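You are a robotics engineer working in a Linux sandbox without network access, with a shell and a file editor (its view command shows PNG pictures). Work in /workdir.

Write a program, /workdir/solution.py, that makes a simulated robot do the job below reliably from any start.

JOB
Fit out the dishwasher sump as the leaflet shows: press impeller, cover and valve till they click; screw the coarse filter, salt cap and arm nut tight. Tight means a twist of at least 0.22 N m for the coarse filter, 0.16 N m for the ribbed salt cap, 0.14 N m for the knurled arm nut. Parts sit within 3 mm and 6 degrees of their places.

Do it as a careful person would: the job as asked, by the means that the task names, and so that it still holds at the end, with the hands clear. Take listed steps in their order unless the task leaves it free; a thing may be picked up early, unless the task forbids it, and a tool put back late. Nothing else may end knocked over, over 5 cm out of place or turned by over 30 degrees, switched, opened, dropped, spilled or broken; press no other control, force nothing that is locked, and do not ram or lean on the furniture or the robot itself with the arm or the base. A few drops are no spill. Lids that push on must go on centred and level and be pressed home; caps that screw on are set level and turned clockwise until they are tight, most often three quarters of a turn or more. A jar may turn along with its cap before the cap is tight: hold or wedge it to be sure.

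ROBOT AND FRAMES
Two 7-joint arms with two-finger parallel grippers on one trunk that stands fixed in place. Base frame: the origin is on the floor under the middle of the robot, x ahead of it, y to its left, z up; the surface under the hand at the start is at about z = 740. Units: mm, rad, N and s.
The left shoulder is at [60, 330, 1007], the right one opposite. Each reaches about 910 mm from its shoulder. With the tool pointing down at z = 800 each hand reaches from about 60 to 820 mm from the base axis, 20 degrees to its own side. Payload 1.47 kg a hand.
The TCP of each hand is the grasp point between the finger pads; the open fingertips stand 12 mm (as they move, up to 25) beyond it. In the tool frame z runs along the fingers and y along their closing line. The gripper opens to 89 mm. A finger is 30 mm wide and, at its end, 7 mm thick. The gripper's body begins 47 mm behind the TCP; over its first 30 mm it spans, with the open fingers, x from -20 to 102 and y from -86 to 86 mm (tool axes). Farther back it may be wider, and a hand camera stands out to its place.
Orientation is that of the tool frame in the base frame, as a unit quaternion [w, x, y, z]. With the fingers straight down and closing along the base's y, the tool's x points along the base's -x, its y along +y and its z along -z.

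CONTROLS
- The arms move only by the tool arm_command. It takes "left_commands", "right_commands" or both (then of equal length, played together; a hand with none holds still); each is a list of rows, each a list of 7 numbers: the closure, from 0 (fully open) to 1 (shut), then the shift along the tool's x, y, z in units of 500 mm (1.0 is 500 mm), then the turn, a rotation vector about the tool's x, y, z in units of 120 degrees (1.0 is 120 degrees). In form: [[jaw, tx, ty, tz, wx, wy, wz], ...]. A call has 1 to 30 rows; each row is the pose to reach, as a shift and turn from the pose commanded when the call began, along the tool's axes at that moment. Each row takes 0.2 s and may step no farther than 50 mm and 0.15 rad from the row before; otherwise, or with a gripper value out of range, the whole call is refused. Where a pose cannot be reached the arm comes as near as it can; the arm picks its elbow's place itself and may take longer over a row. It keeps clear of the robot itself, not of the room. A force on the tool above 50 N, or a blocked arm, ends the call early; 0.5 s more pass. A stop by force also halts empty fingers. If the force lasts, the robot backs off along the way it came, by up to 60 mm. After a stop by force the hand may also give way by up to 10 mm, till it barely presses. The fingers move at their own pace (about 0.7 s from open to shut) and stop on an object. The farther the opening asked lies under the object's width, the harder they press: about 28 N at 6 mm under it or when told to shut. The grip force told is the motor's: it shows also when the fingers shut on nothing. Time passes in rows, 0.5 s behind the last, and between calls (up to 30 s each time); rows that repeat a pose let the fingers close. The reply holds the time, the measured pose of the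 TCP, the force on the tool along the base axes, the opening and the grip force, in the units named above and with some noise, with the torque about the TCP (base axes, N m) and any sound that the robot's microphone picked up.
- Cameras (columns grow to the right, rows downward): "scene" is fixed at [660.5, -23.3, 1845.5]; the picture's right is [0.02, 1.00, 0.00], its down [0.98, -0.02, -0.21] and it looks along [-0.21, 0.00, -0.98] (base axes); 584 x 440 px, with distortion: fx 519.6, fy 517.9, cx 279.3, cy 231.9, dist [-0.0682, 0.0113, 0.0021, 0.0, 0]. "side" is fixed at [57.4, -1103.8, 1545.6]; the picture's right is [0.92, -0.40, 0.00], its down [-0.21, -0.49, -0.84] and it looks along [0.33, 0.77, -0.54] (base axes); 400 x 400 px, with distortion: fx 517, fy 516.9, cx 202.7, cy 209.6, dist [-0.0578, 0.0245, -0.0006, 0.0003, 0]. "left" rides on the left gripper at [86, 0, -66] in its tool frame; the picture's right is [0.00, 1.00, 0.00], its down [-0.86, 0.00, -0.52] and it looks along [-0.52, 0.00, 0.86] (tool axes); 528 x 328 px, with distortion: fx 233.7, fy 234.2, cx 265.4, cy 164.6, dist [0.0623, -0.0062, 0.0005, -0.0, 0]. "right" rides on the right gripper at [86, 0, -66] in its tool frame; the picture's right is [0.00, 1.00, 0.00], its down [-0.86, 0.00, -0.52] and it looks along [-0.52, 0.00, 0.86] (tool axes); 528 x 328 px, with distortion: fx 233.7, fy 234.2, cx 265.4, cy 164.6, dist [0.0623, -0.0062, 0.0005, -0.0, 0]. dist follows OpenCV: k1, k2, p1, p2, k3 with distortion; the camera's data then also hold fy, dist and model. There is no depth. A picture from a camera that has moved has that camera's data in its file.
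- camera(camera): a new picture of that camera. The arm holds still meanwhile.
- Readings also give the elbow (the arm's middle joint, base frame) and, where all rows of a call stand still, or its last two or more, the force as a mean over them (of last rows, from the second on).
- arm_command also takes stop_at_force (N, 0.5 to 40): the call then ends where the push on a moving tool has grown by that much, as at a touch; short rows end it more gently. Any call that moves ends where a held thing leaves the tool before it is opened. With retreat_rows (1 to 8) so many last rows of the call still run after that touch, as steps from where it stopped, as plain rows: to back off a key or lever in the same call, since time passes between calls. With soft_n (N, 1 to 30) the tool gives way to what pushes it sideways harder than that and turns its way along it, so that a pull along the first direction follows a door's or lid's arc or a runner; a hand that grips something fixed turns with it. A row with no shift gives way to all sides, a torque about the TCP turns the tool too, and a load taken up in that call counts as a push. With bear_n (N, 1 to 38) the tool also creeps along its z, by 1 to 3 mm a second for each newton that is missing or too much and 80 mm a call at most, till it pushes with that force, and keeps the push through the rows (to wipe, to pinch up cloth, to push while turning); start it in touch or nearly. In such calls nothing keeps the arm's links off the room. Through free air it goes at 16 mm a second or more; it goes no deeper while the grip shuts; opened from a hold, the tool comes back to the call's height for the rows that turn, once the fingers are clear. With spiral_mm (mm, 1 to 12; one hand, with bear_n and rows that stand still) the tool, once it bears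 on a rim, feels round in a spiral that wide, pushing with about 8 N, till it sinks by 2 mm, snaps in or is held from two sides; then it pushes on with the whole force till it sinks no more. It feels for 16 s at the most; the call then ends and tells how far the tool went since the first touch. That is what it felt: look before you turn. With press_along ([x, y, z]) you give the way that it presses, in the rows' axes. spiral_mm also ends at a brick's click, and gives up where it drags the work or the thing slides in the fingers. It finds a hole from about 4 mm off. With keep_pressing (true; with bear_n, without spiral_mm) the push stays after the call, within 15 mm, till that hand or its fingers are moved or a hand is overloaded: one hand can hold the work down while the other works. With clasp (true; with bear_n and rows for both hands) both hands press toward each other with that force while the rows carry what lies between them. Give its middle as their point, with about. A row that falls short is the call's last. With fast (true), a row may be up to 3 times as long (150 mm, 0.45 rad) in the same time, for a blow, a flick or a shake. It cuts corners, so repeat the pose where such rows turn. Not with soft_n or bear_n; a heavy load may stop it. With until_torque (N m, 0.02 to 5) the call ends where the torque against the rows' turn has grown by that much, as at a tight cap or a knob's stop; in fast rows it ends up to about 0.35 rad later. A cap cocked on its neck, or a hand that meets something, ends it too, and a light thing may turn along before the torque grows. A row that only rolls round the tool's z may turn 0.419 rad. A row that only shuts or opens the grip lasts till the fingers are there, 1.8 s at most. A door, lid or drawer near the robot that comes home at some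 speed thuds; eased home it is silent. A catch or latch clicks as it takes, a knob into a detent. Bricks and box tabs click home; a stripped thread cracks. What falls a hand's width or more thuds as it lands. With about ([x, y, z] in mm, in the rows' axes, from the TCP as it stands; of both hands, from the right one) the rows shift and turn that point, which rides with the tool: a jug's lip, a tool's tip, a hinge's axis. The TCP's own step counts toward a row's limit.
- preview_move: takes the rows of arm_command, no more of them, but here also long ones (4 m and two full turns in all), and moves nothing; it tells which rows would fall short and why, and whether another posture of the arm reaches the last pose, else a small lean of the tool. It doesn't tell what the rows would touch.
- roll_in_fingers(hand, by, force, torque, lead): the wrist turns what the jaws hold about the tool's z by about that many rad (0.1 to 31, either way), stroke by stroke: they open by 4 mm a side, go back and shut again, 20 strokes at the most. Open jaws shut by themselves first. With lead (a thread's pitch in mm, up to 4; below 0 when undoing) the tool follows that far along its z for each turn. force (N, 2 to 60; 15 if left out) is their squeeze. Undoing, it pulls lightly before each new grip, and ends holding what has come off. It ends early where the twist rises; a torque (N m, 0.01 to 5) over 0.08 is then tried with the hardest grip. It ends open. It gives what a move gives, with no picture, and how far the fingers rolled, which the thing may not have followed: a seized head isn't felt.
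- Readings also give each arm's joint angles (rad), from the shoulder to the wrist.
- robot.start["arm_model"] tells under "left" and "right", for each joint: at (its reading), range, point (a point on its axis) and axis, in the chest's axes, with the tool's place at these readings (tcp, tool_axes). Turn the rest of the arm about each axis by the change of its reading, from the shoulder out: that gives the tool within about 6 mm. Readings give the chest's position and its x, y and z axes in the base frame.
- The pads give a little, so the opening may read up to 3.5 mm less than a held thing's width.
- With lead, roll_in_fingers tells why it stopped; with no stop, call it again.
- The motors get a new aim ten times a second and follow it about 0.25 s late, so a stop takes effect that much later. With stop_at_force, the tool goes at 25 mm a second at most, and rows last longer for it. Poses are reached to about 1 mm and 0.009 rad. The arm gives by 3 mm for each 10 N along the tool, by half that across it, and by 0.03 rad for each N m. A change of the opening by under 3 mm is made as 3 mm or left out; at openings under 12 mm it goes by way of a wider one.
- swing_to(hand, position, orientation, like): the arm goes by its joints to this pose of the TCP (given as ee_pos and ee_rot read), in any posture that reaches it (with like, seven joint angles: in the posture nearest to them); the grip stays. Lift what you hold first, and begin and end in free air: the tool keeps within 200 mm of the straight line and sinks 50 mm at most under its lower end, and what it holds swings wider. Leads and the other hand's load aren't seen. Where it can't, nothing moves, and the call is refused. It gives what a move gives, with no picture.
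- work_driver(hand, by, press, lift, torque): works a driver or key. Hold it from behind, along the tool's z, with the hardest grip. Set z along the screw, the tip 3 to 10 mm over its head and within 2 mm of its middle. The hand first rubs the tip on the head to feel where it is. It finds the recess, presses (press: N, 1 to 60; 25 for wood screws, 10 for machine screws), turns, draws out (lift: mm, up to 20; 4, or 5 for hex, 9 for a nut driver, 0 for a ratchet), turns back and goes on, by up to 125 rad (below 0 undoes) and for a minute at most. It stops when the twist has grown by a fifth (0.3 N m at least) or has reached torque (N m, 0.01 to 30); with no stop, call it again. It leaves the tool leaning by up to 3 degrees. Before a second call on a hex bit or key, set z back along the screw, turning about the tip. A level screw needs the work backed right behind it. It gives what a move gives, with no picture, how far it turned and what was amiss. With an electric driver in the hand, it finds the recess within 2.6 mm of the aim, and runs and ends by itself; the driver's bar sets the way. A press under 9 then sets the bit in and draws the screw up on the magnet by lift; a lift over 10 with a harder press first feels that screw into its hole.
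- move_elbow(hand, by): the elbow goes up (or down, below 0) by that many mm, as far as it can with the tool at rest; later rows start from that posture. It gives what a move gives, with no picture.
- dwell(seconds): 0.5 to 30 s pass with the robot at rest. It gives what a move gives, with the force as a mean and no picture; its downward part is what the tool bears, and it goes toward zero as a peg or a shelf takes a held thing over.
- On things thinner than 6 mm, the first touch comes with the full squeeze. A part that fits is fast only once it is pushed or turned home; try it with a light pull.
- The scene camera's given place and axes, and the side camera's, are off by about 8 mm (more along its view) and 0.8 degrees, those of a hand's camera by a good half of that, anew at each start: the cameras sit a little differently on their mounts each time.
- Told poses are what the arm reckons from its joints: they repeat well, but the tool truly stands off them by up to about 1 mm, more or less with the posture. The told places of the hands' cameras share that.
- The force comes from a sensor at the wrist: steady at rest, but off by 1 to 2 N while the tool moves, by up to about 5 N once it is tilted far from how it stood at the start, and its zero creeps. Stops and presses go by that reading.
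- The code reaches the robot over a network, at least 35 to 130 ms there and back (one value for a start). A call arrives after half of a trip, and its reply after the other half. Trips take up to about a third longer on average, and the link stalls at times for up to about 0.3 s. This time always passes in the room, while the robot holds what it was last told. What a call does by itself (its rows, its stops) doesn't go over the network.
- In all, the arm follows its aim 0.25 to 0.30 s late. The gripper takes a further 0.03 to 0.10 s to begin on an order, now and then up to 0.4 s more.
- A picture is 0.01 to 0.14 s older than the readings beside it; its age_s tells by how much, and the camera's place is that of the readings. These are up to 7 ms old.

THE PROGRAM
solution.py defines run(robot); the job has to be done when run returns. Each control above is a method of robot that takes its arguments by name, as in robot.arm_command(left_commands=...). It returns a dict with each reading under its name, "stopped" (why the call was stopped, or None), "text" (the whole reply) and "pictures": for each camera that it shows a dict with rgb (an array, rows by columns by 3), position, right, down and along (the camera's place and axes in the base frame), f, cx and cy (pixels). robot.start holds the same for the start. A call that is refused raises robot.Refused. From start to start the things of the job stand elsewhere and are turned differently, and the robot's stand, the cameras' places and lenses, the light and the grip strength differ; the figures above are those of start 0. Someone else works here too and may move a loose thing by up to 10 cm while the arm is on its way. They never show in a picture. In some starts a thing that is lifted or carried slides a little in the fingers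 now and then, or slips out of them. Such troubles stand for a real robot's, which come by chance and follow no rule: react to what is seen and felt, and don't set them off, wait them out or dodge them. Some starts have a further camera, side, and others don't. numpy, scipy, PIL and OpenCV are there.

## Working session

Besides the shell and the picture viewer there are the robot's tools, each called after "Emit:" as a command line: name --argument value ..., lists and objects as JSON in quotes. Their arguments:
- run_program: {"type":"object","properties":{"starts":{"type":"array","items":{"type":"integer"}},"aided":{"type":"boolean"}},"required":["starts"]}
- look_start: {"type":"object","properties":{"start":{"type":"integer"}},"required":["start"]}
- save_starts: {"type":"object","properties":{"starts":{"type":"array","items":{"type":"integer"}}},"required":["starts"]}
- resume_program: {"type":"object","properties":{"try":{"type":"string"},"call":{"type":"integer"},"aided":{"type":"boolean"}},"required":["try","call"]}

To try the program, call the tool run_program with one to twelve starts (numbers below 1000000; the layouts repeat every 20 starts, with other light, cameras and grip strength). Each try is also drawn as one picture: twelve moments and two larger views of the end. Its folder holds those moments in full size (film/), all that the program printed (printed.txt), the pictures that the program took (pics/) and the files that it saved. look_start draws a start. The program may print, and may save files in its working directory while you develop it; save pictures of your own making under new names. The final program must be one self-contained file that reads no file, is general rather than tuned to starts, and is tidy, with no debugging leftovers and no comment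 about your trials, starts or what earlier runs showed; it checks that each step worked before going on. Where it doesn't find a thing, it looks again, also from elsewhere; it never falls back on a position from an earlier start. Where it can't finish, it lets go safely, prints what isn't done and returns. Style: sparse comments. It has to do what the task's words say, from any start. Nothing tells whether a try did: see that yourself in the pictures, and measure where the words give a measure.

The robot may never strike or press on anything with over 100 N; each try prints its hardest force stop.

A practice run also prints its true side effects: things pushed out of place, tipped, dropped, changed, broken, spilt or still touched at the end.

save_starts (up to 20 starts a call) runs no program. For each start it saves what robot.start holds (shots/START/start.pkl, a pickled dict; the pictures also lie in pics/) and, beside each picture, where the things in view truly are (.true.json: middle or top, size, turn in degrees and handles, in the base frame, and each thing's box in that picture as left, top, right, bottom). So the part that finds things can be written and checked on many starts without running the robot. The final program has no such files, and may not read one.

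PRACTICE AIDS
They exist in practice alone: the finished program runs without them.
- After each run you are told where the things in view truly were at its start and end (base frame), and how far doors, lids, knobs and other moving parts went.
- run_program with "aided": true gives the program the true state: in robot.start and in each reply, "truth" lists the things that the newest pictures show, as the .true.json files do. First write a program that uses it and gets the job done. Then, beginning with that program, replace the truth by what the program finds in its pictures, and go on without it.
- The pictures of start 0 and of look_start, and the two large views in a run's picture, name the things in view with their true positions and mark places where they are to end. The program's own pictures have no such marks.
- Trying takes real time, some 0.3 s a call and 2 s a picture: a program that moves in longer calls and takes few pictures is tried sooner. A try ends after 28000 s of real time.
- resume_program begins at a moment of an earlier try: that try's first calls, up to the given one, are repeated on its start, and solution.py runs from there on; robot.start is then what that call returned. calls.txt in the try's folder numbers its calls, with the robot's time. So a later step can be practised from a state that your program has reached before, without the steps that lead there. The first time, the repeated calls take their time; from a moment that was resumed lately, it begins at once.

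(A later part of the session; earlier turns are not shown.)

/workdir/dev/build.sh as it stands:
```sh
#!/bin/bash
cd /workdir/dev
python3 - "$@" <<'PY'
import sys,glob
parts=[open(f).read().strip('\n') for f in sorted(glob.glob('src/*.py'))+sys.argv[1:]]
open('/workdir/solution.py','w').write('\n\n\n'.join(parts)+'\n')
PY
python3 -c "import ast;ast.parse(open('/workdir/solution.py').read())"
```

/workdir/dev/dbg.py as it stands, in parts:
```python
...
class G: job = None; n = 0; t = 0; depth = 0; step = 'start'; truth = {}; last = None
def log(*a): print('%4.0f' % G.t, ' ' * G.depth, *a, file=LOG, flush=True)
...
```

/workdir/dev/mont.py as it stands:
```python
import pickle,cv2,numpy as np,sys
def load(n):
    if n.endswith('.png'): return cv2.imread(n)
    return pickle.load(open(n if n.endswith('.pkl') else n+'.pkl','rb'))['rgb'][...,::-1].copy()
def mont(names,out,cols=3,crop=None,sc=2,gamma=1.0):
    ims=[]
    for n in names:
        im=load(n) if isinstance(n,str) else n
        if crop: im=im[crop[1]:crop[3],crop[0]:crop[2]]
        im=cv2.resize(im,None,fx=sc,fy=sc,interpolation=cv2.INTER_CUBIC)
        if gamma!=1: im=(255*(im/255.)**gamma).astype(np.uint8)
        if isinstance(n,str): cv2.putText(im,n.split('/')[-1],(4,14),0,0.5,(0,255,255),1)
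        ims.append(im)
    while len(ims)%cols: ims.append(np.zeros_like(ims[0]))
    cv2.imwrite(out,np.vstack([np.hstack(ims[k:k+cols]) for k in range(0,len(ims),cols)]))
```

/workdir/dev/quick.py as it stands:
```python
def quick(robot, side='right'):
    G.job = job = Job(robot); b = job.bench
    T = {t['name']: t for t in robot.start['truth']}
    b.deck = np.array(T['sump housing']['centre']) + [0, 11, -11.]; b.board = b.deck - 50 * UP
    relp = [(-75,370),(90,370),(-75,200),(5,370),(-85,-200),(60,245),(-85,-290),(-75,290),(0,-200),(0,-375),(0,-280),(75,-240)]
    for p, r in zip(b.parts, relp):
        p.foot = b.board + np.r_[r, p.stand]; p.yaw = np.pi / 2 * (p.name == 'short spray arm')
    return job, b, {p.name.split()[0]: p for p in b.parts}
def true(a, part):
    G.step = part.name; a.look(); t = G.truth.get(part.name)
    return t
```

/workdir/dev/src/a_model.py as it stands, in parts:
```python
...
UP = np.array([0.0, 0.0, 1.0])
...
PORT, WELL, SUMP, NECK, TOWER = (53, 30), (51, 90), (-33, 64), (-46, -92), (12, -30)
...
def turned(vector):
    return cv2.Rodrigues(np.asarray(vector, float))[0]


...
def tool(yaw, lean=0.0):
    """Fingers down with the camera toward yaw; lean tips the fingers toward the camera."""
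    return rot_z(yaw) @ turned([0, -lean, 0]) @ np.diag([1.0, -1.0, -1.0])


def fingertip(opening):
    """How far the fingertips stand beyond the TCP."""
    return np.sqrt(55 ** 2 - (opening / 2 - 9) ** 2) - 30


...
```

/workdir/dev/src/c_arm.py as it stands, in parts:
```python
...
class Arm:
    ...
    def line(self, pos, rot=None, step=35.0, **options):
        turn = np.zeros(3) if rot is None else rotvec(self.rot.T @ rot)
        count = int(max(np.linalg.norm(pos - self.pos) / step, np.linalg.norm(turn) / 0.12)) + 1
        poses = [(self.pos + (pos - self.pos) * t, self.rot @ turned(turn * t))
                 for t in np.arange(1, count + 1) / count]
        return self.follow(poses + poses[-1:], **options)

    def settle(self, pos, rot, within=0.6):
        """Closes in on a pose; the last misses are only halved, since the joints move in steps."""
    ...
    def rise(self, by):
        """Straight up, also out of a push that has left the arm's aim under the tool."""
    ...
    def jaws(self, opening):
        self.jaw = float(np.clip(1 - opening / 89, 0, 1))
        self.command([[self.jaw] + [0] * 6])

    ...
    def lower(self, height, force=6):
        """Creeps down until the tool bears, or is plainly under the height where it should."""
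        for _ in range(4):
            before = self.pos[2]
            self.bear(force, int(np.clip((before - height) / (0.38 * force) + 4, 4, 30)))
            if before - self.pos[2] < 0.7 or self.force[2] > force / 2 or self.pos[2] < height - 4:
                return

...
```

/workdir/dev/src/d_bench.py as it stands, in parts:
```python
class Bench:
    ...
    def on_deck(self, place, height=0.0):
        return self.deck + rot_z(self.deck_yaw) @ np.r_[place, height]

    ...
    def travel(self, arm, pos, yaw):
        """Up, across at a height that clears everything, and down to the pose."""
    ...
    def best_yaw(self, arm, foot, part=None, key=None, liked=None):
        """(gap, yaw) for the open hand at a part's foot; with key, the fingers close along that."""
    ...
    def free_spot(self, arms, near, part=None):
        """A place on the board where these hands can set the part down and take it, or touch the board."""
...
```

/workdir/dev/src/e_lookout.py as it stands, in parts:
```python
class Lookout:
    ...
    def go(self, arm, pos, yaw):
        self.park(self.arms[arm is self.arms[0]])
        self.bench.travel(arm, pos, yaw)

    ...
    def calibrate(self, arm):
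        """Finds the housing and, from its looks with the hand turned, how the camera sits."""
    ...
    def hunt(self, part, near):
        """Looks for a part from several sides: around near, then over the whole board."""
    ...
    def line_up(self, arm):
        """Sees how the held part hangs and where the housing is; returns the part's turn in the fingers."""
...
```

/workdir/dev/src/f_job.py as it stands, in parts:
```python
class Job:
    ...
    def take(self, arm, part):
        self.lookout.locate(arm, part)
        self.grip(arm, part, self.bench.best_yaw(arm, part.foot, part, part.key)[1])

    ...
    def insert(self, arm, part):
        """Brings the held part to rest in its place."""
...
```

```bash
cd /workdir/dev; cat > /tmp/x3.py <<'E'
import os
def run(robot):
    np.set_printoptions(precision=2)
    rng = np.random.default_rng(int.from_bytes(os.urandom(4), 'little'))
    job, b, P = quick(robot); L, R = job.arms; a = R; p = P['seal']; lo = job.lookout; G.step = p.name
    lo.calibrate(R)
    spot = b.free_spot([a], b.board + [-30, -170, 0]); a.jaw = 1.0
    lo.go(a, spot + (fingertip(0) + 14) * UP, b.best_yaw(a, spot)[1]); a.lower(spot[2] + fingertip(0))
    bias = a.pos[2] - fingertip(0) - b.floor; a.rise(25); a.bias += bias; a.pos = a.pos - bias * UP; log('bias', bias)
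    p.grip = rng.choice([0.3, 0.9]); tilt = rng.choice([0.1, 0.16]); ex = rng.choice([0, 0, -.8, .8])
    for k in range(3):
        try: job.take(a, p); break
        except Trouble: lo.hunt(p, p.foot)
    log('GRIP', p.grip, 'tilt', tilt, 'ex', ex, a.hold)
    yaw = b.best_yaw(a, b.on_deck(NECK, 16), p)[1]
    b.travel(a, b.on_deck(NECK, 40) - tool(yaw) @ a.hold, yaw); lo.line_up(a)
    rot = tool(yaw) @ turned([tilt, 0, 0]); T = tool(yaw); far = T[:, 1]
    def pose(out, level): return b.on_deck(NECK, 18 + level) + out * far + ex * T[:, 0] - rot @ a.hold
    def st(): return '%s F%s' % (np.round(T.T @ (a.pos - pose(0, 0)), 1), np.round(T.T @ (a.force - rest), 1))
    a.line(pose(2.5, 8), rot); a.settle(pose(2.5, 7), rot, 1); rest = a.force.copy()
    a.settle(pose(2.5, 0), rot); log('down', st())
    for k in range(9):
        a.line(a.pos - 0.8 * far); log('pull', st())
        if (a.force - rest) @ far > 1.5 or a.reply['stopped']: break
    for k in range(6):
        a.line(a.pos - 0.8 * UP); log('sink', st())
        if (a.force - rest)[2] > 1.5 or a.reply['stopped']: break
    true(a, p); a.load = None; a.jaws(20); a.line(a.pos + 30 * UP); t = true(a, p)
    print('END', p.grip, tilt, ex, t['foot_top_z'], t['tilt'])
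E
./build.sh dbg.py quick.py /tmp/x3.py
```

```text
(no output)
```

Emit:
run_program --starts '[40,41,45,46,47,48,50,51]' --aided true

```text
start 40: the program crashed; ended at 47 s after 26 calls; force stops 0; side effects: none; picture: runs/013_start40/film.png
truly, at the start (base frame, mm): micro filter middle [463.0, 135.0, 785.0], turned -90.0 degrees; flat filter middle [598.0, 180.0, 781.0], turned -90.0 degrees; seal ring middle [453.0, -265.0, 764.0], turned -90.0 degrees; bearing ring middle [538.0, -265.0, 765.0], turned -90.0 degrees; short spray arm middle [538.0, -440.0, 769.0], turned 0.0 degrees; thrust washer middle [538.0, -345.0, 764.0], turned -90.0 degrees; pump impeller middle [628.0, 305.0, 774.0], turned -90.0 degrees; pump cover middle [543.0, 305.0, 773.0], turned -90.0 degrees; check valve middle [463.0, 305.0, 776.0], turned -90.0 degrees; coarse filter middle [463.0, 225.0, 790.0], turned -90.0 degrees; ribbed salt cap middle [453.0, -355.0, 771.0], turned -90.0 degrees; knurled arm nut middle [613.0, -305.0, 771.0], turned -90.0 degrees; sump housing middle [538.0, -76.0, 823.0], turned -90.0 degrees; sump kit board middle [538.0, -65.0, 755.0], turned -90.0 degrees
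truly, at the end (base frame, mm): micro filter middle [463.0, 135.0, 785.0], turned -90.0 degrees; flat filter middle [598.0, 180.0, 781.0], turned -90.0 degrees; seal ring middle [418.0, -218.0, 764.0], turned -91.0 degrees; bearing ring middle [538.0, -265.0, 765.0], turned -90.0 degrees; short spray arm middle [538.0, -440.0, 769.0], turned 0.0 degrees; thrust washer middle [538.0, -345.0, 764.0], turned -90.0 degrees; pump impeller middle [628.0, 305.0, 774.0], turned -90.0 degrees; pump cover middle [543.0, 305.0, 773.0], turned -90.0 degrees; check valve middle [463.0, 305.0, 776.0], turned -90.0 degrees; coarse filter middle [463.0, 225.0, 790.0], turned -90.0 degrees; ribbed salt cap middle [453.0, -355.0, 771.0], turned -90.0 degrees; knurled arm nut middle [613.0, -305.0, 771.0], turned -90.0 degrees; sump housing middle [538.0, -76.0, 823.0], turned -90.0 degrees; sump kit board middle [538.0, -65.0, 755.0], turned -90.0 degrees; sump leaflet middle [817.0, -27.0, 873.0], turned -92.0 degrees
Traceback (most recent call last):
  File "solution.py", line 1285, in run
    try: job.take(a, p); break
         ~~~~~~~~^^^^^^
  File "solution.py", line 1015, in take
    self.grip(arm, part, self.bench.best_yaw(arm, part.foot, part, part.key)[1])
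    ~~~~~~~~~^^^^^^^^^^^^^^^^^^^^^^^^^^^^^^^^^^^^^^^^^^^^^^^^^^^^^^^^^^^^^^^^^^^
  File "solution.py", line 1220, in g
    try: out = f(self, *a, **k)
               ~^^^^^^^^^^^^^^^
  File "solution.py", line 1032, in grip
    raise Trouble(f"the fingers missed the {part.name}")
<run_path>.Trouble: the fingers missed the seal ring

During handling of the above exception, another exception occurred:

Traceback (most recent call last):
  File "solution.py", line 1286, in run
    except Trouble: lo.hunt(p, p.foot)
                    ~~~~~~~^^^^^^^^^^^
  File "solution.py", line 1220, in g
    try: out = f(self, *a, **k)
               ~^^^^^^^^^^^^^^^
  File "solution.py", line 900, in hunt
    view = self.look_from(arm, pos, arm.bearing(pos) + arm.sign * turn)
  File "solution.py", line 766, in look_from
    self.go(arm, arm.within_reach(pos), yaw)
    ~~~~~~~^^^^^^^^^^^^^^^^^^^^^^^^^^^^^^^^^
  File "solution.py", line 762, in go
    self.bench.travel(arm, pos, yaw)
    ~~~~~~~~~~~~~~~~~^^^^^^^^^^^^^^^
  File "solution.py", line 713, in travel
    if not arm.follow(poses[1:] + down + down[-1:]):
           ~~~~~~~~~~^^^^^^^^^^^^^^^^^^^^^^^^^^^^^^
  File "solution.py", line 542, in follow
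    if self.command(rows, **options)["stopped"]:
       ~~~~~~~~~~~~^^^^^^^^^^^^^^^^^
  File "solution.py", line 535, in command
    return self.read(self.robot.arm_command(**{f"{self.side}_commands": rows}, **options))
                     ~~~~~~~~~~~~~~~~~~~~~~^^^^^^^^^^^^^^^^^^^^^^^^^^^^^^^^^^^^^^^^^^^^^^
Refused: row 1 steps farther than a row can; nothing moved

start 41: the program ran to its end; ended at 62 s after 41 calls; force stops 0; side effects: none; picture: runs/013_start41/film.png
truly, at the start (base frame, mm): micro filter middle [513.0, 185.0, 785.0], turned -90.0 degrees; flat filter middle [648.0, 230.0, 781.0], turned -90.0 degrees; seal ring middle [503.0, -215.0, 764.0], turned -90.0 degrees; bearing ring middle [588.0, -215.0, 765.0], turned -90.0 degrees; short spray arm middle [588.0, -390.0, 769.0], turned 0.0 degrees; thrust washer middle [588.0, -295.0, 764.0], turned -90.0 degrees; pump impeller middle [678.0, 355.0, 774.0], turned -90.0 degrees; pump cover middle [593.0, 355.0, 773.0], turned -90.0 degrees; check valve middle [513.0, 355.0, 776.0], turned -90.0 degrees; coarse filter middle [513.0, 275.0, 790.0], turned -90.0 degrees; ribbed salt cap middle [503.0, -305.0, 771.0], turned -90.0 degrees; knurled arm nut middle [663.0, -255.0, 771.0], turned -90.0 degrees; sump housing middle [588.0, -26.0, 823.0], turned -90.0 degrees; sump kit board middle [588.0, -15.0, 755.0], turned -90.0 degrees
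truly, at the end (base frame, mm): micro filter middle [513.0, 185.0, 785.0], turned -90.0 degrees; flat filter middle [648.0, 230.0, 781.0], turned -90.0 degrees; seal ring middle [542.0, -107.0, 814.0], turned -99.0 degrees; bearing ring middle [588.0, -215.0, 765.0], turned -90.0 degrees; short spray arm middle [588.0, -390.0, 769.0], turned 0.0 degrees; thrust washer middle [588.0, -295.0, 764.0], turned -90.0 degrees; pump impeller middle [678.0, 355.0, 774.0], turned -90.0 degrees; pump cover middle [593.0, 355.0, 773.0], turned -90.0 degrees; check valve middle [513.0, 355.0, 776.0], turned -90.0 degrees; coarse filter middle [513.0, 275.0, 790.0], turned -90.0 degrees; ribbed salt cap middle [503.0, -305.0, 771.0], turned -90.0 degrees; knurled arm nut middle [663.0, -255.0, 771.0], turned -90.0 degrees; sump housing middle [588.0, -26.0, 823.0], turned -90.0 degrees; sump kit board middle [588.0, -15.0, 755.0], turned -90.0 degrees; sump leaflet middle [937.0, -53.0, 873.0], turned -95.0 degrees
END 0.9 0.1 0.0 [812.0, 816.0] 0

start 45: the program ran to its end; ended at 62 s after 43 calls; force stops 0; side effects: none; picture: runs/013_start45/film.png
truly, at the start (base frame, mm): micro filter middle [463.0, 85.0, 785.0], turned -90.0 degrees; flat filter middle [598.0, 130.0, 781.0], turned -90.0 degrees; seal ring middle [453.0, -315.0, 764.0], turned -90.0 degrees; bearing ring middle [538.0, -315.0, 765.0], turned -90.0 degrees; short spray arm middle [538.0, -490.0, 769.0], turned 0.0 degrees; thrust washer middle [538.0, -395.0, 764.0], turned -90.0 degrees; pump impeller middle [628.0, 255.0, 774.0], turned -90.0 degrees; pump cover middle [543.0, 255.0, 773.0], turned -90.0 degrees; check valve middle [463.0, 255.0, 776.0], turned -90.0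 degrees; coarse filter middle [463.0, 175.0, 790.0], turned -90.0 degrees; ribbed salt cap middle [453.0, -405.0, 771.0], turned -90.0 degrees; knurled arm nut middle [613.0, -355.0, 771.0], turned -90.0 degrees; sump housing middle [538.0, -126.0, 823.0], turned -90.0 degrees; sump kit board middle [538.0, -115.0, 755.0], turned -90.0 degrees
truly, at the end (base frame, mm): micro filter middle [463.0, 85.0, 785.0], turned -90.0 degrees; flat filter middle [598.0, 130.0, 781.0], turned -90.0 degrees; seal ring middle [493.0, -207.0, 814.0], turned -93.0 degrees; bearing ring middle [538.0, -315.0, 765.0], turned -90.0 degrees; short spray arm middle [538.0, -490.0, 769.0], turned 0.0 degrees; thrust washer middle [538.0, -395.0, 764.0], turned -90.0 degrees; pump impeller middle [628.0, 255.0, 774.0], turned -90.0 degrees; pump cover middle [543.0, 255.0, 773.0], turned -90.0 degrees; check valve middle [463.0, 255.0, 776.0], turned -90.0 degrees; coarse filter middle [463.0, 175.0, 790.0], turned -90.0 degrees; ribbed salt cap middle [453.0, -405.0, 771.0], turned -90.0 degrees; knurled arm nut middle [613.0, -355.0, 771.0], turned -90.0 degrees; sump housing middle [538.0, -126.0, 823.0], turned -90.0 degrees; sump kit board middle [538.0, -115.0, 755.0], turned -90.0 degrees; sump leaflet middle [864.0, -22.0, 873.0], turned -75.0 degrees
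END 0.9 0.1 0.0 [812.0, 816.0] 0

start 46: the program ran to its end; ended at 60 s after 40 calls; force stops 0; side effects: none; picture: runs/013_start46/film.png
truly, at the start (base frame, mm): micro filter middle [463.0, 85.0, 785.0], turned -90.0 degrees; flat filter middle [598.0, 130.0, 781.0], turned -90.0 degrees; seal ring middle [453.0, -315.0, 764.0], turned -90.0 degrees; bearing ring middle [538.0, -315.0, 765.0], turned -90.0 degrees; short spray arm middle [538.0, -490.0, 769.0], turned 0.0 degrees; thrust washer middle [538.0, -395.0, 764.0], turned -90.0 degrees; pump impeller middle [628.0, 255.0, 774.0], turned -90.0 degrees; pump cover middle [543.0, 255.0, 773.0], turned -90.0 degrees; check valve middle [463.0, 255.0, 776.0], turned -90.0 degrees; coarse filter middle [463.0, 175.0, 790.0], turned -90.0 degrees; ribbed salt cap middle [453.0, -405.0, 771.0], turned -90.0 degrees; knurled arm nut middle [613.0, -355.0, 771.0], turned -90.0 degrees; sump housing middle [538.0, -126.0, 823.0], turned -90.0 degrees; sump kit board middle [538.0, -115.0, 755.0], turned -90.0 degrees
truly, at the end (base frame, mm): micro filter middle [463.0, 85.0, 785.0], turned -90.0 degrees; flat filter middle [598.0, 130.0, 781.0], turned -90.0 degrees; seal ring middle [492.0, -206.0, 814.0], turned -89.0 degrees; bearing ring middle [538.0, -315.0, 765.0], turned -90.0 degrees; short spray arm middle [538.0, -490.0, 769.0], turned 0.0 degrees; thrust washer middle [538.0, -395.0, 764.0], turned -90.0 degrees; pump impeller middle [628.0, 255.0, 774.0], turned -90.0 degrees; pump cover middle [543.0, 255.0, 773.0], turned -90.0 degrees; check valve middle [463.0, 255.0, 776.0], turned -90.0 degrees; coarse filter middle [463.0, 175.0, 790.0], turned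 -90.0 degrees; ribbed salt cap middle [453.0, -405.0, 771.0], turned -90.0 degrees; knurled arm nut middle [613.0, -355.0, 771.0], turned -90.0 degrees; sump housing middle [538.0, -126.0, 823.0], turned -90.0 degrees; sump kit board middle [538.0, -115.0, 755.0], turned -90.0 degrees; sump leaflet middle [886.0, -65.0, 873.0], turned -103.0 degrees
END 0.9 0.1 0.8 [812.0, 816.0] 0

start 47: the program ran to its end; ended at 60 s after 40 calls; force stops 0; side effects: none; picture: runs/013_start47/film.png
truly, at the start (base frame, mm): micro filter middle [513.0, 185.0, 785.0], turned -90.0 degrees; flat filter middle [648.0, 230.0, 781.0], turned -90.0 degrees; seal ring middle [503.0, -215.0, 764.0], turned -90.0 degrees; bearing ring middle [588.0, -215.0, 765.0], turned -90.0 degrees; short spray arm middle [588.0, -390.0, 769.0], turned 0.0 degrees; thrust washer middle [588.0, -295.0, 764.0], turned -90.0 degrees; pump impeller middle [678.0, 355.0, 774.0], turned -90.0 degrees; pump cover middle [593.0, 355.0, 773.0], turned -90.0 degrees; check valve middle [513.0, 355.0, 776.0], turned -90.0 degrees; coarse filter middle [513.0, 275.0, 790.0], turned -90.0 degrees; ribbed salt cap middle [503.0, -305.0, 771.0], turned -90.0 degrees; knurled arm nut middle [663.0, -255.0, 771.0], turned -90.0 degrees; sump housing middle [588.0, -26.0, 823.0], turned -90.0 degrees; sump kit board middle [588.0, -15.0, 755.0], turned -90.0 degrees
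truly, at the end (base frame, mm): micro filter middle [513.0, 185.0, 785.0], turned -90.0 degrees; flat filter middle [648.0, 230.0, 781.0], turned -90.0 degrees; seal ring middle [543.0, -107.0, 826.0], turned -97.0 degrees; bearing ring middle [588.0, -215.0, 765.0], turned -90.0 degrees; short spray arm middle [588.0, -390.0, 769.0], turned 0.0 degrees; thrust washer middle [588.0, -295.0, 764.0], turned -90.0 degrees; pump impeller middle [678.0, 355.0, 774.0], turned -90.0 degrees; pump cover middle [593.0, 355.0, 773.0], turned -90.0 degrees; check valve middle [513.0, 355.0, 776.0], turned -90.0 degrees; coarse filter middle [513.0, 275.0, 790.0], turned -90.0 degrees; ribbed salt cap middle [503.0, -305.0, 771.0], turned -90.0 degrees; knurled arm nut middle [663.0, -255.0, 771.0], turned -90.0 degrees; sump housing middle [588.0, -26.0, 823.0], turned -90.0 degrees; sump kit board middle [588.0, -15.0, 755.0], turned -90.0 degrees; sump leaflet middle [920.0, -5.0, 873.0], turned -99.0 degrees
END 0.3 0.1 0.8 [811.0, 840.0] 20

start 48: the program ran to its end; ended at 58 s after 38 calls; force stops 0; side effects: none; picture: runs/013_start48/film.png
truly, at the start (base frame, mm): micro filter middle [463.0, 135.0, 785.0], turned -90.0 degrees; flat filter middle [598.0, 180.0, 781.0], turned -90.0 degrees; seal ring middle [453.0, -265.0, 764.0], turned -90.0 degrees; bearing ring middle [538.0, -265.0, 765.0], turned -90.0 degrees; short spray arm middle [538.0, -440.0, 769.0], turned 0.0 degrees; thrust washer middle [538.0, -345.0, 764.0], turned -90.0 degrees; pump impeller middle [628.0, 305.0, 774.0], turned -90.0 degrees; pump cover middle [543.0, 305.0, 773.0], turned -90.0 degrees; check valve middle [463.0, 305.0, 776.0], turned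 -90.0 degrees; coarse filter middle [463.0, 225.0, 790.0], turned -90.0 degrees; ribbed salt cap middle [453.0, -355.0, 771.0], turned -90.0 degrees; knurled arm nut middle [613.0, -305.0, 771.0], turned -90.0 degrees; sump housing middle [538.0, -76.0, 823.0], turned -90.0 degrees; sump kit board middle [538.0, -65.0, 755.0], turned -90.0 degrees; sump leaflet middle [849.0, -107.0, 873.0], turned -81.0 degrees
truly, at the end (base frame, mm): micro filter middle [463.0, 135.0, 785.0], turned -90.0 degrees; flat filter middle [598.0, 180.0, 781.0], turned -90.0 degrees; seal ring middle [493.0, -157.0, 814.0], turned -96.0 degrees; bearing ring middle [538.0, -265.0, 765.0], turned -90.0 degrees; short spray arm middle [538.0, -440.0, 769.0], turned 0.0 degrees; thrust washer middle [538.0, -345.0, 764.0], turned -90.0 degrees; pump impeller middle [628.0, 305.0, 774.0], turned -90.0 degrees; pump cover middle [543.0, 305.0, 773.0], turned -90.0 degrees; check valve middle [463.0, 305.0, 776.0], turned -90.0 degrees; coarse filter middle [463.0, 225.0, 790.0], turned -90.0 degrees; ribbed salt cap middle [453.0, -355.0, 771.0], turned -90.0 degrees; knurled arm nut middle [613.0, -305.0, 771.0], turned -90.0 degrees; sump housing middle [538.0, -76.0, 823.0], turned -90.0 degrees; sump kit board middle [538.0, -65.0, 755.0], turned -90.0 degrees; sump leaflet middle [849.0, -107.0, 873.0], turned -81.0 degrees
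END 0.9 0.1 0.8 [812.0, 816.0] 0

start 50: the program crashed; ended at 45 s after 24 calls; force stops 0; side effects: none; picture: runs/013_start50/film.png
truly, at the start (base frame, mm): micro filter middle [513.0, 135.0, 785.0], turned -90.0 degrees; flat filter middle [648.0, 180.0, 781.0], turned -90.0 degrees; seal ring middle [503.0, -265.0, 764.0], turned -90.0 degrees; bearing ring middle [588.0, -265.0, 765.0], turned -90.0 degrees; short spray arm middle [588.0, -440.0, 769.0], turned 0.0 degrees; thrust washer middle [588.0, -345.0, 764.0], turned -90.0 degrees; pump impeller middle [678.0, 305.0, 774.0], turned -90.0 degrees; pump cover middle [593.0, 305.0, 773.0], turned -90.0 degrees; check valve middle [513.0, 305.0, 776.0], turned -90.0 degrees; coarse filter middle [513.0, 225.0, 790.0], turned -90.0 degrees; ribbed salt cap middle [503.0, -355.0, 771.0], turned -90.0 degrees; knurled arm nut middle [663.0, -305.0, 771.0], turned -90.0 degrees; sump housing middle [588.0, -76.0, 823.0], turned -90.0 degrees; sump kit board middle [588.0, -65.0, 755.0], turned -90.0 degrees
truly, at the end (base frame, mm): micro filter middle [513.0, 135.0, 785.0], turned -90.0 degrees; flat filter middle [648.0, 180.0, 781.0], turned -90.0 degrees; seal ring middle [529.0, -207.0, 789.0], turned -139.0 degrees; bearing ring middle [588.0, -265.0, 765.0], turned -90.0 degrees; short spray arm middle [588.0, -440.0, 769.0], turned 0.0 degrees; thrust washer middle [588.0, -345.0, 764.0], turned -90.0 degrees; pump impeller middle [678.0, 305.0, 774.0], turned -90.0 degrees; pump cover middle [593.0, 305.0, 773.0], turned -90.0 degrees; check valve middle [513.0, 305.0, 776.0], turned -90.0 degrees; coarse filter middle [513.0, 225.0, 790.0], turned -90.0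 degrees; ribbed salt cap middle [503.0, -355.0, 771.0], turned -90.0 degrees; knurled arm nut middle [663.0, -305.0, 771.0], turned -90.0 degrees; sump housing middle [588.0, -76.0, 823.0], turned -90.0 degrees; sump kit board middle [588.0, -65.0, 755.0], turned -90.0 degrees; sump leaflet middle [929.0, -139.0, 873.0], turned -80.0 degrees
Traceback (most recent call last):
  File "solution.py", line 1289, in run
    b.travel(a, b.on_deck(NECK, 40) - tool(yaw) @ a.hold, yaw); lo.line_up(a)
    ~~~~~~~~^^^^^^^^^^^^^^^^^^^^^^^^^^^^^^^^^^^^^^^^^^^^^^^^^^
  File "solution.py", line 714, in travel
    raise Trouble(f"the {arm.side} hand was stopped on its way")
<run_path>.Trouble: the right hand was stopped on its way

start 51: the program ran to its end; ended at 62 s after 44 calls; force stops 0; side effects: none; picture: runs/013_start51/film.png
truly, at the start (base frame, mm): micro filter middle [463.0, 185.0, 785.0], turned -90.0 degrees; flat filter middle [598.0, 230.0, 781.0], turned -90.0 degrees; seal ring middle [453.0, -215.0, 764.0], turned -90.0 degrees; bearing ring middle [538.0, -215.0, 765.0], turned -90.0 degrees; short spray arm middle [538.0, -390.0, 769.0], turned 0.0 degrees; thrust washer middle [538.0, -295.0, 764.0], turned -90.0 degrees; pump impeller middle [628.0, 355.0, 774.0], turned -90.0 degrees; pump cover middle [543.0, 355.0, 773.0], turned -90.0 degrees; check valve middle [463.0, 355.0, 776.0], turned -90.0 degrees; coarse filter middle [463.0, 275.0, 790.0], turned -90.0 degrees; ribbed salt cap middle [453.0, -305.0, 771.0], turned -90.0 degrees; knurled arm nut middle [613.0, -255.0, 771.0], turned -90.0 degrees; sump housing middle [538.0, -26.0, 823.0], turned -90.0 degrees; sump kit board middle [538.0, -15.0, 755.0],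 turned -90.0 degrees
truly, at the end (base frame, mm): micro filter middle [463.0, 185.0, 785.0], turned -90.0 degrees; flat filter middle [598.0, 230.0, 781.0], turned -90.0 degrees; seal ring middle [493.0, -107.0, 814.0], turned -97.0 degrees; bearing ring middle [538.0, -215.0, 765.0], turned -90.0 degrees; short spray arm middle [538.0, -390.0, 769.0], turned 0.0 degrees; thrust washer middle [538.0, -295.0, 764.0], turned -90.0 degrees; pump impeller middle [628.0, 355.0, 774.0], turned -90.0 degrees; pump cover middle [543.0, 355.0, 773.0], turned -90.0 degrees; check valve middle [463.0, 355.0, 776.0], turned -90.0 degrees; coarse filter middle [463.0, 275.0, 790.0], turned -90.0 degrees; ribbed salt cap middle [453.0, -305.0, 771.0], turned -90.0 degrees; knurled arm nut middle [613.0, -255.0, 771.0], turned -90.0 degrees; sump housing middle [538.0, -26.0, 823.0], turned -90.0 degrees; sump kit board middle [538.0, -15.0, 755.0], turned -90.0 degrees; sump leaflet middle [843.0, -89.0, 873.0], turned -87.0 degrees
END 0.9 0.1 0.0 [812.0, 816.0] 0
```

```bash
cd /workdir/runs; for s in 40 41 45 46 47 48 50 51; do echo "== $s"; awk '/< locate/{f=1} f' 013_start$s/log.txt | grep -v "follow_housing\|< line_up" | cut -c1-230 | sed 's/  */ /g'; done
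```

```text
== 40
 35 < locate r [ -84.16 -200.98 24.66] yaw -0.88 F [-0.1 -0.1 0.2] Tz 0.00 w 20.1/0 seal ring@[ -85.38 -199.59 -50. ] 0 -> 
 45 X grip Trouble('the fingers missed the seal ring')
 45 > hunt seal ring@[ -85.38 -199.59 -50. ] 0 [ 451.47 -264.7 762. ]
 47 X hunt Refused('row 1 steps farther than a row can; nothing moved')
== 41
 36 < locate r [ -85.78 -200.51 23.96] yaw -1.06 F [0.1 0.2 0.2] Tz 0.00 w 20.1/0 seal ring@[ -85.57 -199.25 -50. ] 0 -> 
 46 < grip r [ -66.58 -188.31 -24.44] yaw -1.05 F [0.3 0. 0.3] Tz 0.00 w 10.5/29 seal ring@[ -85.57 -199.25 -50. ] 0 -1.05 -> 
 46 GRIP 0.9 tilt 0.1 ex 0.0 [ 0.22 22.2 25.55]
 50 look 004_seal_ring TRUE [-45.48 -91.21 39. ] -7.0 tilt 0
 50 fit seen [-46.16 -91.32 38.93] score 0.57 (0.69 0.57 0.68) tilt 0.9 yaw -155.1
 50 fit seen [-45.98 -91.2 39.38] score 0.73 (0.68 0.75 0.65) tilt 0.0 yaw -155.1
 53 down [0.2 2.6 0.3] F[-0.3 -0. 0.3]
 54 pull [0.1 2.7 0.3] F[-0.4 -0.1 0.3]
 55 pull [-0.3 1.3 0.3] F[-0.3 -0.3 0.3]
 56 pull [ 0.1 -0.1 0.3] F[-0.5 -0.1 0.2]
 57 pull [ 0.1 -0.3 0.5] F[-1. 2.2 -0.2]
 58 sink [ 0.1 -0.3 0.5] F[-1. 2.1 -0.1]
 59 sink [ 0.1 -0.4 0.8] F[-1. 3.2 -1.6]
 59 look 005_seal_ring TRUE [-45.16 -92.02 15. ] -7.0 tilt 5
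 62 look 006_seal_ring TRUE [-46.16 -92.02 0. ] -9.0 tilt 0
== 45
 35 < locate r [ -83.99 -199.84 24.16] yaw -1.01 F [0. 0.1 0.1] Tz 0.01 w 20.1/0 seal ring@[ -85.67 -199.42 -50. ] 0 -> 
 41 < grip r [ -66.79 -187.44 -24.34] yaw -1.01 F [ 0. -0.1 -0.2] Tz 0.00 w 10.5/28 seal ring@[ -85.67 -199.42 -50. ] 0 -1.01 -> 
 41 GRIP 0.9 tilt 0.1 ex 0.0 [ 0.14 22.2 25.74]
 44 look 004_seal_ring TRUE [-45.69 -91.94 39. ] -3.0 tilt 0
 44 fit seen [-46.97 -92.21 39.78] score 0.83 (0.68 0.84 0.69) tilt 0.5 yaw -149.2
 44 fit seen [-47.05 -92.1 39.66] score 0.82 (0.68 0.83 0.68) tilt 0.3 yaw -149.2
 51 down [-0.5 2.5 0. ] F[-0.3 -0.2 -0.6]
 52 pull [-0.4 2.7 0.1] F[-0.3 -0.3 -0.6]
 53 pull [0. 1.3 0.2] F[-0.2 -0.1 -0.7]
 54 pull [-0.1 0. 0.2] F[-0.2 -0.1 -0.4]
 55 pull [-0.1 0. 0.1] F[-0.3 -0.2 -0.2]
 56 pull [-0.2 -0.7 0.3] F[-0.2 -0.3 -0.2]
 57 pull [ 0.5 -1.9 0.2] F[-0.3 -0.2 -0.4]
 58 pull [ 0.4 -2.2 0.4] F[-0. 2.2 -0.5]
 58 sink [ 0.4 -2.2 0.4] F[ 0. 2.1 -0.3]
 60 sink [ 0.4 -2.3 0.9] F[-0.1 2.9 -2. ]
 60 look 005_seal_ring TRUE [-44.2 -91.91 14. ] -3.0 tilt 5
 62 look 006_seal_ring TRUE [-44.2 -91.91 0. ] -3.0 tilt 0
== 46
 34 < locate r [ -84.51 -198.9 23.76] yaw -1.01 F [ 0.1 -0.1 0.4] Tz -0.01 w 20.1/0 seal ring@[ -85. -199.76 -50. ] 0 -> 
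 43 < grip r [ -65.11 -187.7 -23.34] yaw -1.01 F [0. 1.6 2.5] Tz 0.01 w 10.5/28 seal ring@[ -85. -199.76 -50. ] 0 -1.01 -> 
 43 GRIP 0.9 tilt 0.1 ex 0.8 [-0.33 22.2 26.75]
 47 look 004_seal_ring TRUE [-46.21 -92.3 39. ] -1.0 tilt 0
 47 fit seen [-47.22 -92.88 39.92] score 0.86 (0.66 0.88 0.66) tilt 0.0 yaw -149.0
 47 fit seen [-47.37 -92.72 39.72] score 0.84 (0.65 0.86 0.65) tilt 0.0 yaw -149.0
 50 down [ 0.2 2.3 -0.2] F[0. 0.1 0. ]
 51 pull [-0.2 0.9 -0.3] F[0. 0. 0.2]
 52 pull [-0.1 0.4 -0.2] F[-0.9 0.9 -0.1]
 54 pull [-0.1 0.4 -0.2] F[-1.4 1.4 0.2]
 54 pull [-0.4 -0.7 -0.3] F[-1.7 2.3 -0.1]
 56 sink [-0.4 -0.8 -0.3] F[-1.8 2.2 0.2]
 56 sink [-0.5 -1.1 -0. ] F[-1.9 3. -1.5]
 58 sink [-0.5 -1.2 0.2] F[-2.3 1.7 -3. ]
 58 look 005_seal_ring TRUE [-43.99 -92.38 14. ] -1.0 tilt 5
 60 look 006_seal_ring TRUE [-44.99 -90.38 0. ] 1.0 tilt 0
== 47
 33 < locate r [ -85.92 -199.58 24.16] yaw -0.26 F [ 0.1 -0.3 -0.2] Tz 0.00 w 20.1/0 seal ring@[ -85.73 -199.58 -50. ] 0 -> 
 40 < grip r [ -79.82 -178.18 -25.04] yaw -0.27 F [ 0.1 -0.2 0.1] Tz 0.00 w 10.9/28 seal ring@[ -85.73 -199.58 -50. ] 0 -0.27 -> 
 40 GRIP 0.3 tilt 0.1 ex 0.8 [-0.03 22.2 24.98]
 44 look 005_seal_ring TRUE [-47.12 -91.38 40. ] -6.0 tilt 1
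 44 fit seen [-47.54 -92.01 40.63] score 0.71 (0.68 0.72 0.68) tilt 0.4 yaw -110.1
 44 fit seen [-47.42 -92.02 40.7 ] score 0.71 (0.68 0.72 0.68) tilt 0.3 yaw -110.1
 50 down [-0.3 2.9 0.3] F[-0. -0.3 0.3]
 51 pull [-0.2 1.4 -0. ] F[ 0.1 -0.4 0.4]
 52 pull [ 0.6 0.6 -0.9] F[ 0.1 -0.1 0.3]
 53 pull [-0.5 0.1 -0.5] F[ 0.1 -0.3 0.2]
 54 pull [ 0.1 -0.5 -0.9] F[-0.2 -0. 0. ]
 56 pull [-0.2 -0.7 -0.7] F[-1.4 2.3 -1.2]
 57 sink [-0.3 -0.8 -0.6] F[-1.2 2.6 -2.2]
 57 look 006_seal_ring TRUE [-45.45 -92.24 16. ] -6.0 tilt 5
 59 look 007_seal_ring TRUE [-45.45 -91.24 -1. ] -7.0 tilt 20
== 48
 35 < locate r [ -84.72 -199.91 23.96] yaw -0.88 F [ 0. 0.1 -0.1] Tz 0.01 w 20.2/0 seal ring@[ -85.6 -199.45 -50. ] 0 -> 
 45 < grip r [ -69.32 -185.71 -23.74] yaw -0.88 F [0. 0.3 0.2] Tz 0.00 w 10.8/27 seal ring@[ -85.6 -199.45 -50. ] 0 -0.88 -> 
 45 GRIP 0.9 tilt 0.1 ex 0.8 [ 0.18 22.2 26.26]
 48 look 004_seal_ring TRUE [-46.12 -91.51 40. ] -6.0 tilt 0
 48 fit seen [-45.93 -91.62 40.6 ] score 0.59 (0.69 0.59 0.71) tilt 3.8 yaw -143.4
 48 fit seen [-46.58 -91.1 40.87] score 0.78 (0.68 0.79 0.67) tilt 0.8 yaw -143.4
 52 down [ 0.1 2.4 -0. ] F[-0.1 0. 0.1]
 53 pull [ 0.2 2.4 -0.1] F[-0.3 0.2 0. ]
 54 pull [-0.7 0.9 -0.3] F[-0.3 0.1 0. ]
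 55 pull [-0.7 0.5 -0.1] F[-0.7 1.9 0. ]
 56 sink [-0.5 0.4 0.6] F[-1.1 3.1 -1.6]
 56 look 005_seal_ring TRUE [-45.45 -92.49 14. ] -5.0 tilt 5
 58 look 006_seal_ring TRUE [-45.45 -92.49 0. ] -6.0 tilt 0
== 50
 35 < locate r [ -84.42 -201.18 23.76] yaw -1.17 F [ 0.3 -0.5 0.4] Tz -0.01 w 19.9/0 seal ring@[ -85.17 -199.3 -50. ] 0 -> 
 42 < grip r [ -64.92 -190.78 -24.24] yaw -1.16 F [ 0.1 -0.5 0.4] Tz 0.00 w 10.8/28 seal ring@[ -85.17 -199.3 -50. ] 0 -1.16 -> 
 42 GRIP 0.9 tilt 0.16 ex 0.0 [-0.29 22.2 25.62]
 45 ! r [-24.42 -85.48 65.26] yaw -1.22 F [ 0.4 -0.5 0.5] Tz 0.00 w 0.0/22 ['stopped in row 5 (right hand): the held thing left the tool; the commanded pose is now the measured one']
== 51
 33 < locate r [ -85.09 -199.25 23.66] yaw -1.02 F [0.1 0.1 0. ] Tz 0.01 w 20.2/0 seal ring@[ -85.41 -199.21 -50. ] 0 -> 
 42 < grip r [ -66.49 -187.15 -24.64] yaw -1.02 F [ 0. 0. -0.1] Tz 0.00 w 10.4/28 seal ring@[ -85.41 -199.21 -50. ] 0 -1.02 -> 
 42 GRIP 0.9 tilt 0.1 ex 0.0 [ 0.32 22.2 25.44]
 46 look 004_seal_ring TRUE [-45.79 -91.55 40. ] -6.0 tilt 0
 46 fit seen [-47.27 -92.05 39.85] score 0.62 (0.66 0.63 0.67) tilt 0.4 yaw -152.5
 46 fit seen [-47.37 -91.96 39.76] score 0.66 (0.66 0.67 0.65) tilt 0.0 yaw -152.5
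 50 down [0.3 2.6 0.1] F[0.2 0.1 0.4]
 51 pull [-0.1 1.6 0.2] F[-0.2 -0. 0.2]
 52 pull [-0.2 1.6 0.1] F[-0. 0.1 0.2]
 53 pull [ 0.7 0.4 -0. ] F[-0.1 0. 0.3]
 54 pull [ 0.4 -0.7 0.2] F[0.4 0.2 0.7]
 55 pull [ 0.1 -1.4 0.3] F[0.2 0.1 0.1]
 56 pull [-0.1 -1.6 0.6] F[0.2 2.5 0.3]
 57 sink [-0.1 -1.6 0.7] F[-1.1 2.4 -1.1]
 58 sink [-0.1 -1.6 0.8] F[-1.2 2.3 -1.1]
 59 sink [-0.3 -1.8 1.9] F[-0.2 1. -1.5]
 60 sink [-0.2 -1.9 1.9] F[-1.6 2.3 -4.5]
 60 look 005_seal_ring TRUE [-44.09 -91.3 14. ] -6.0 tilt 5
 62 look 006_seal_ring TRUE [-44.09 -91.3 0. ] -7.0 tilt 0
```

```bash
cd /workdir/dev; python3 - <<'E'
import sys; sys.path.insert(0,'.')
from mont import *
R='/workdir/runs/013_start%d/%03d_seal_ring'
mont([R%(47,6),R%(47,7),R%(41,5),R%(45,5),R%(46,5),R%(51,5)],'/tmp/c02.png',3,(205,100,385,260),2.5)
E
```

```text
(no output)
```

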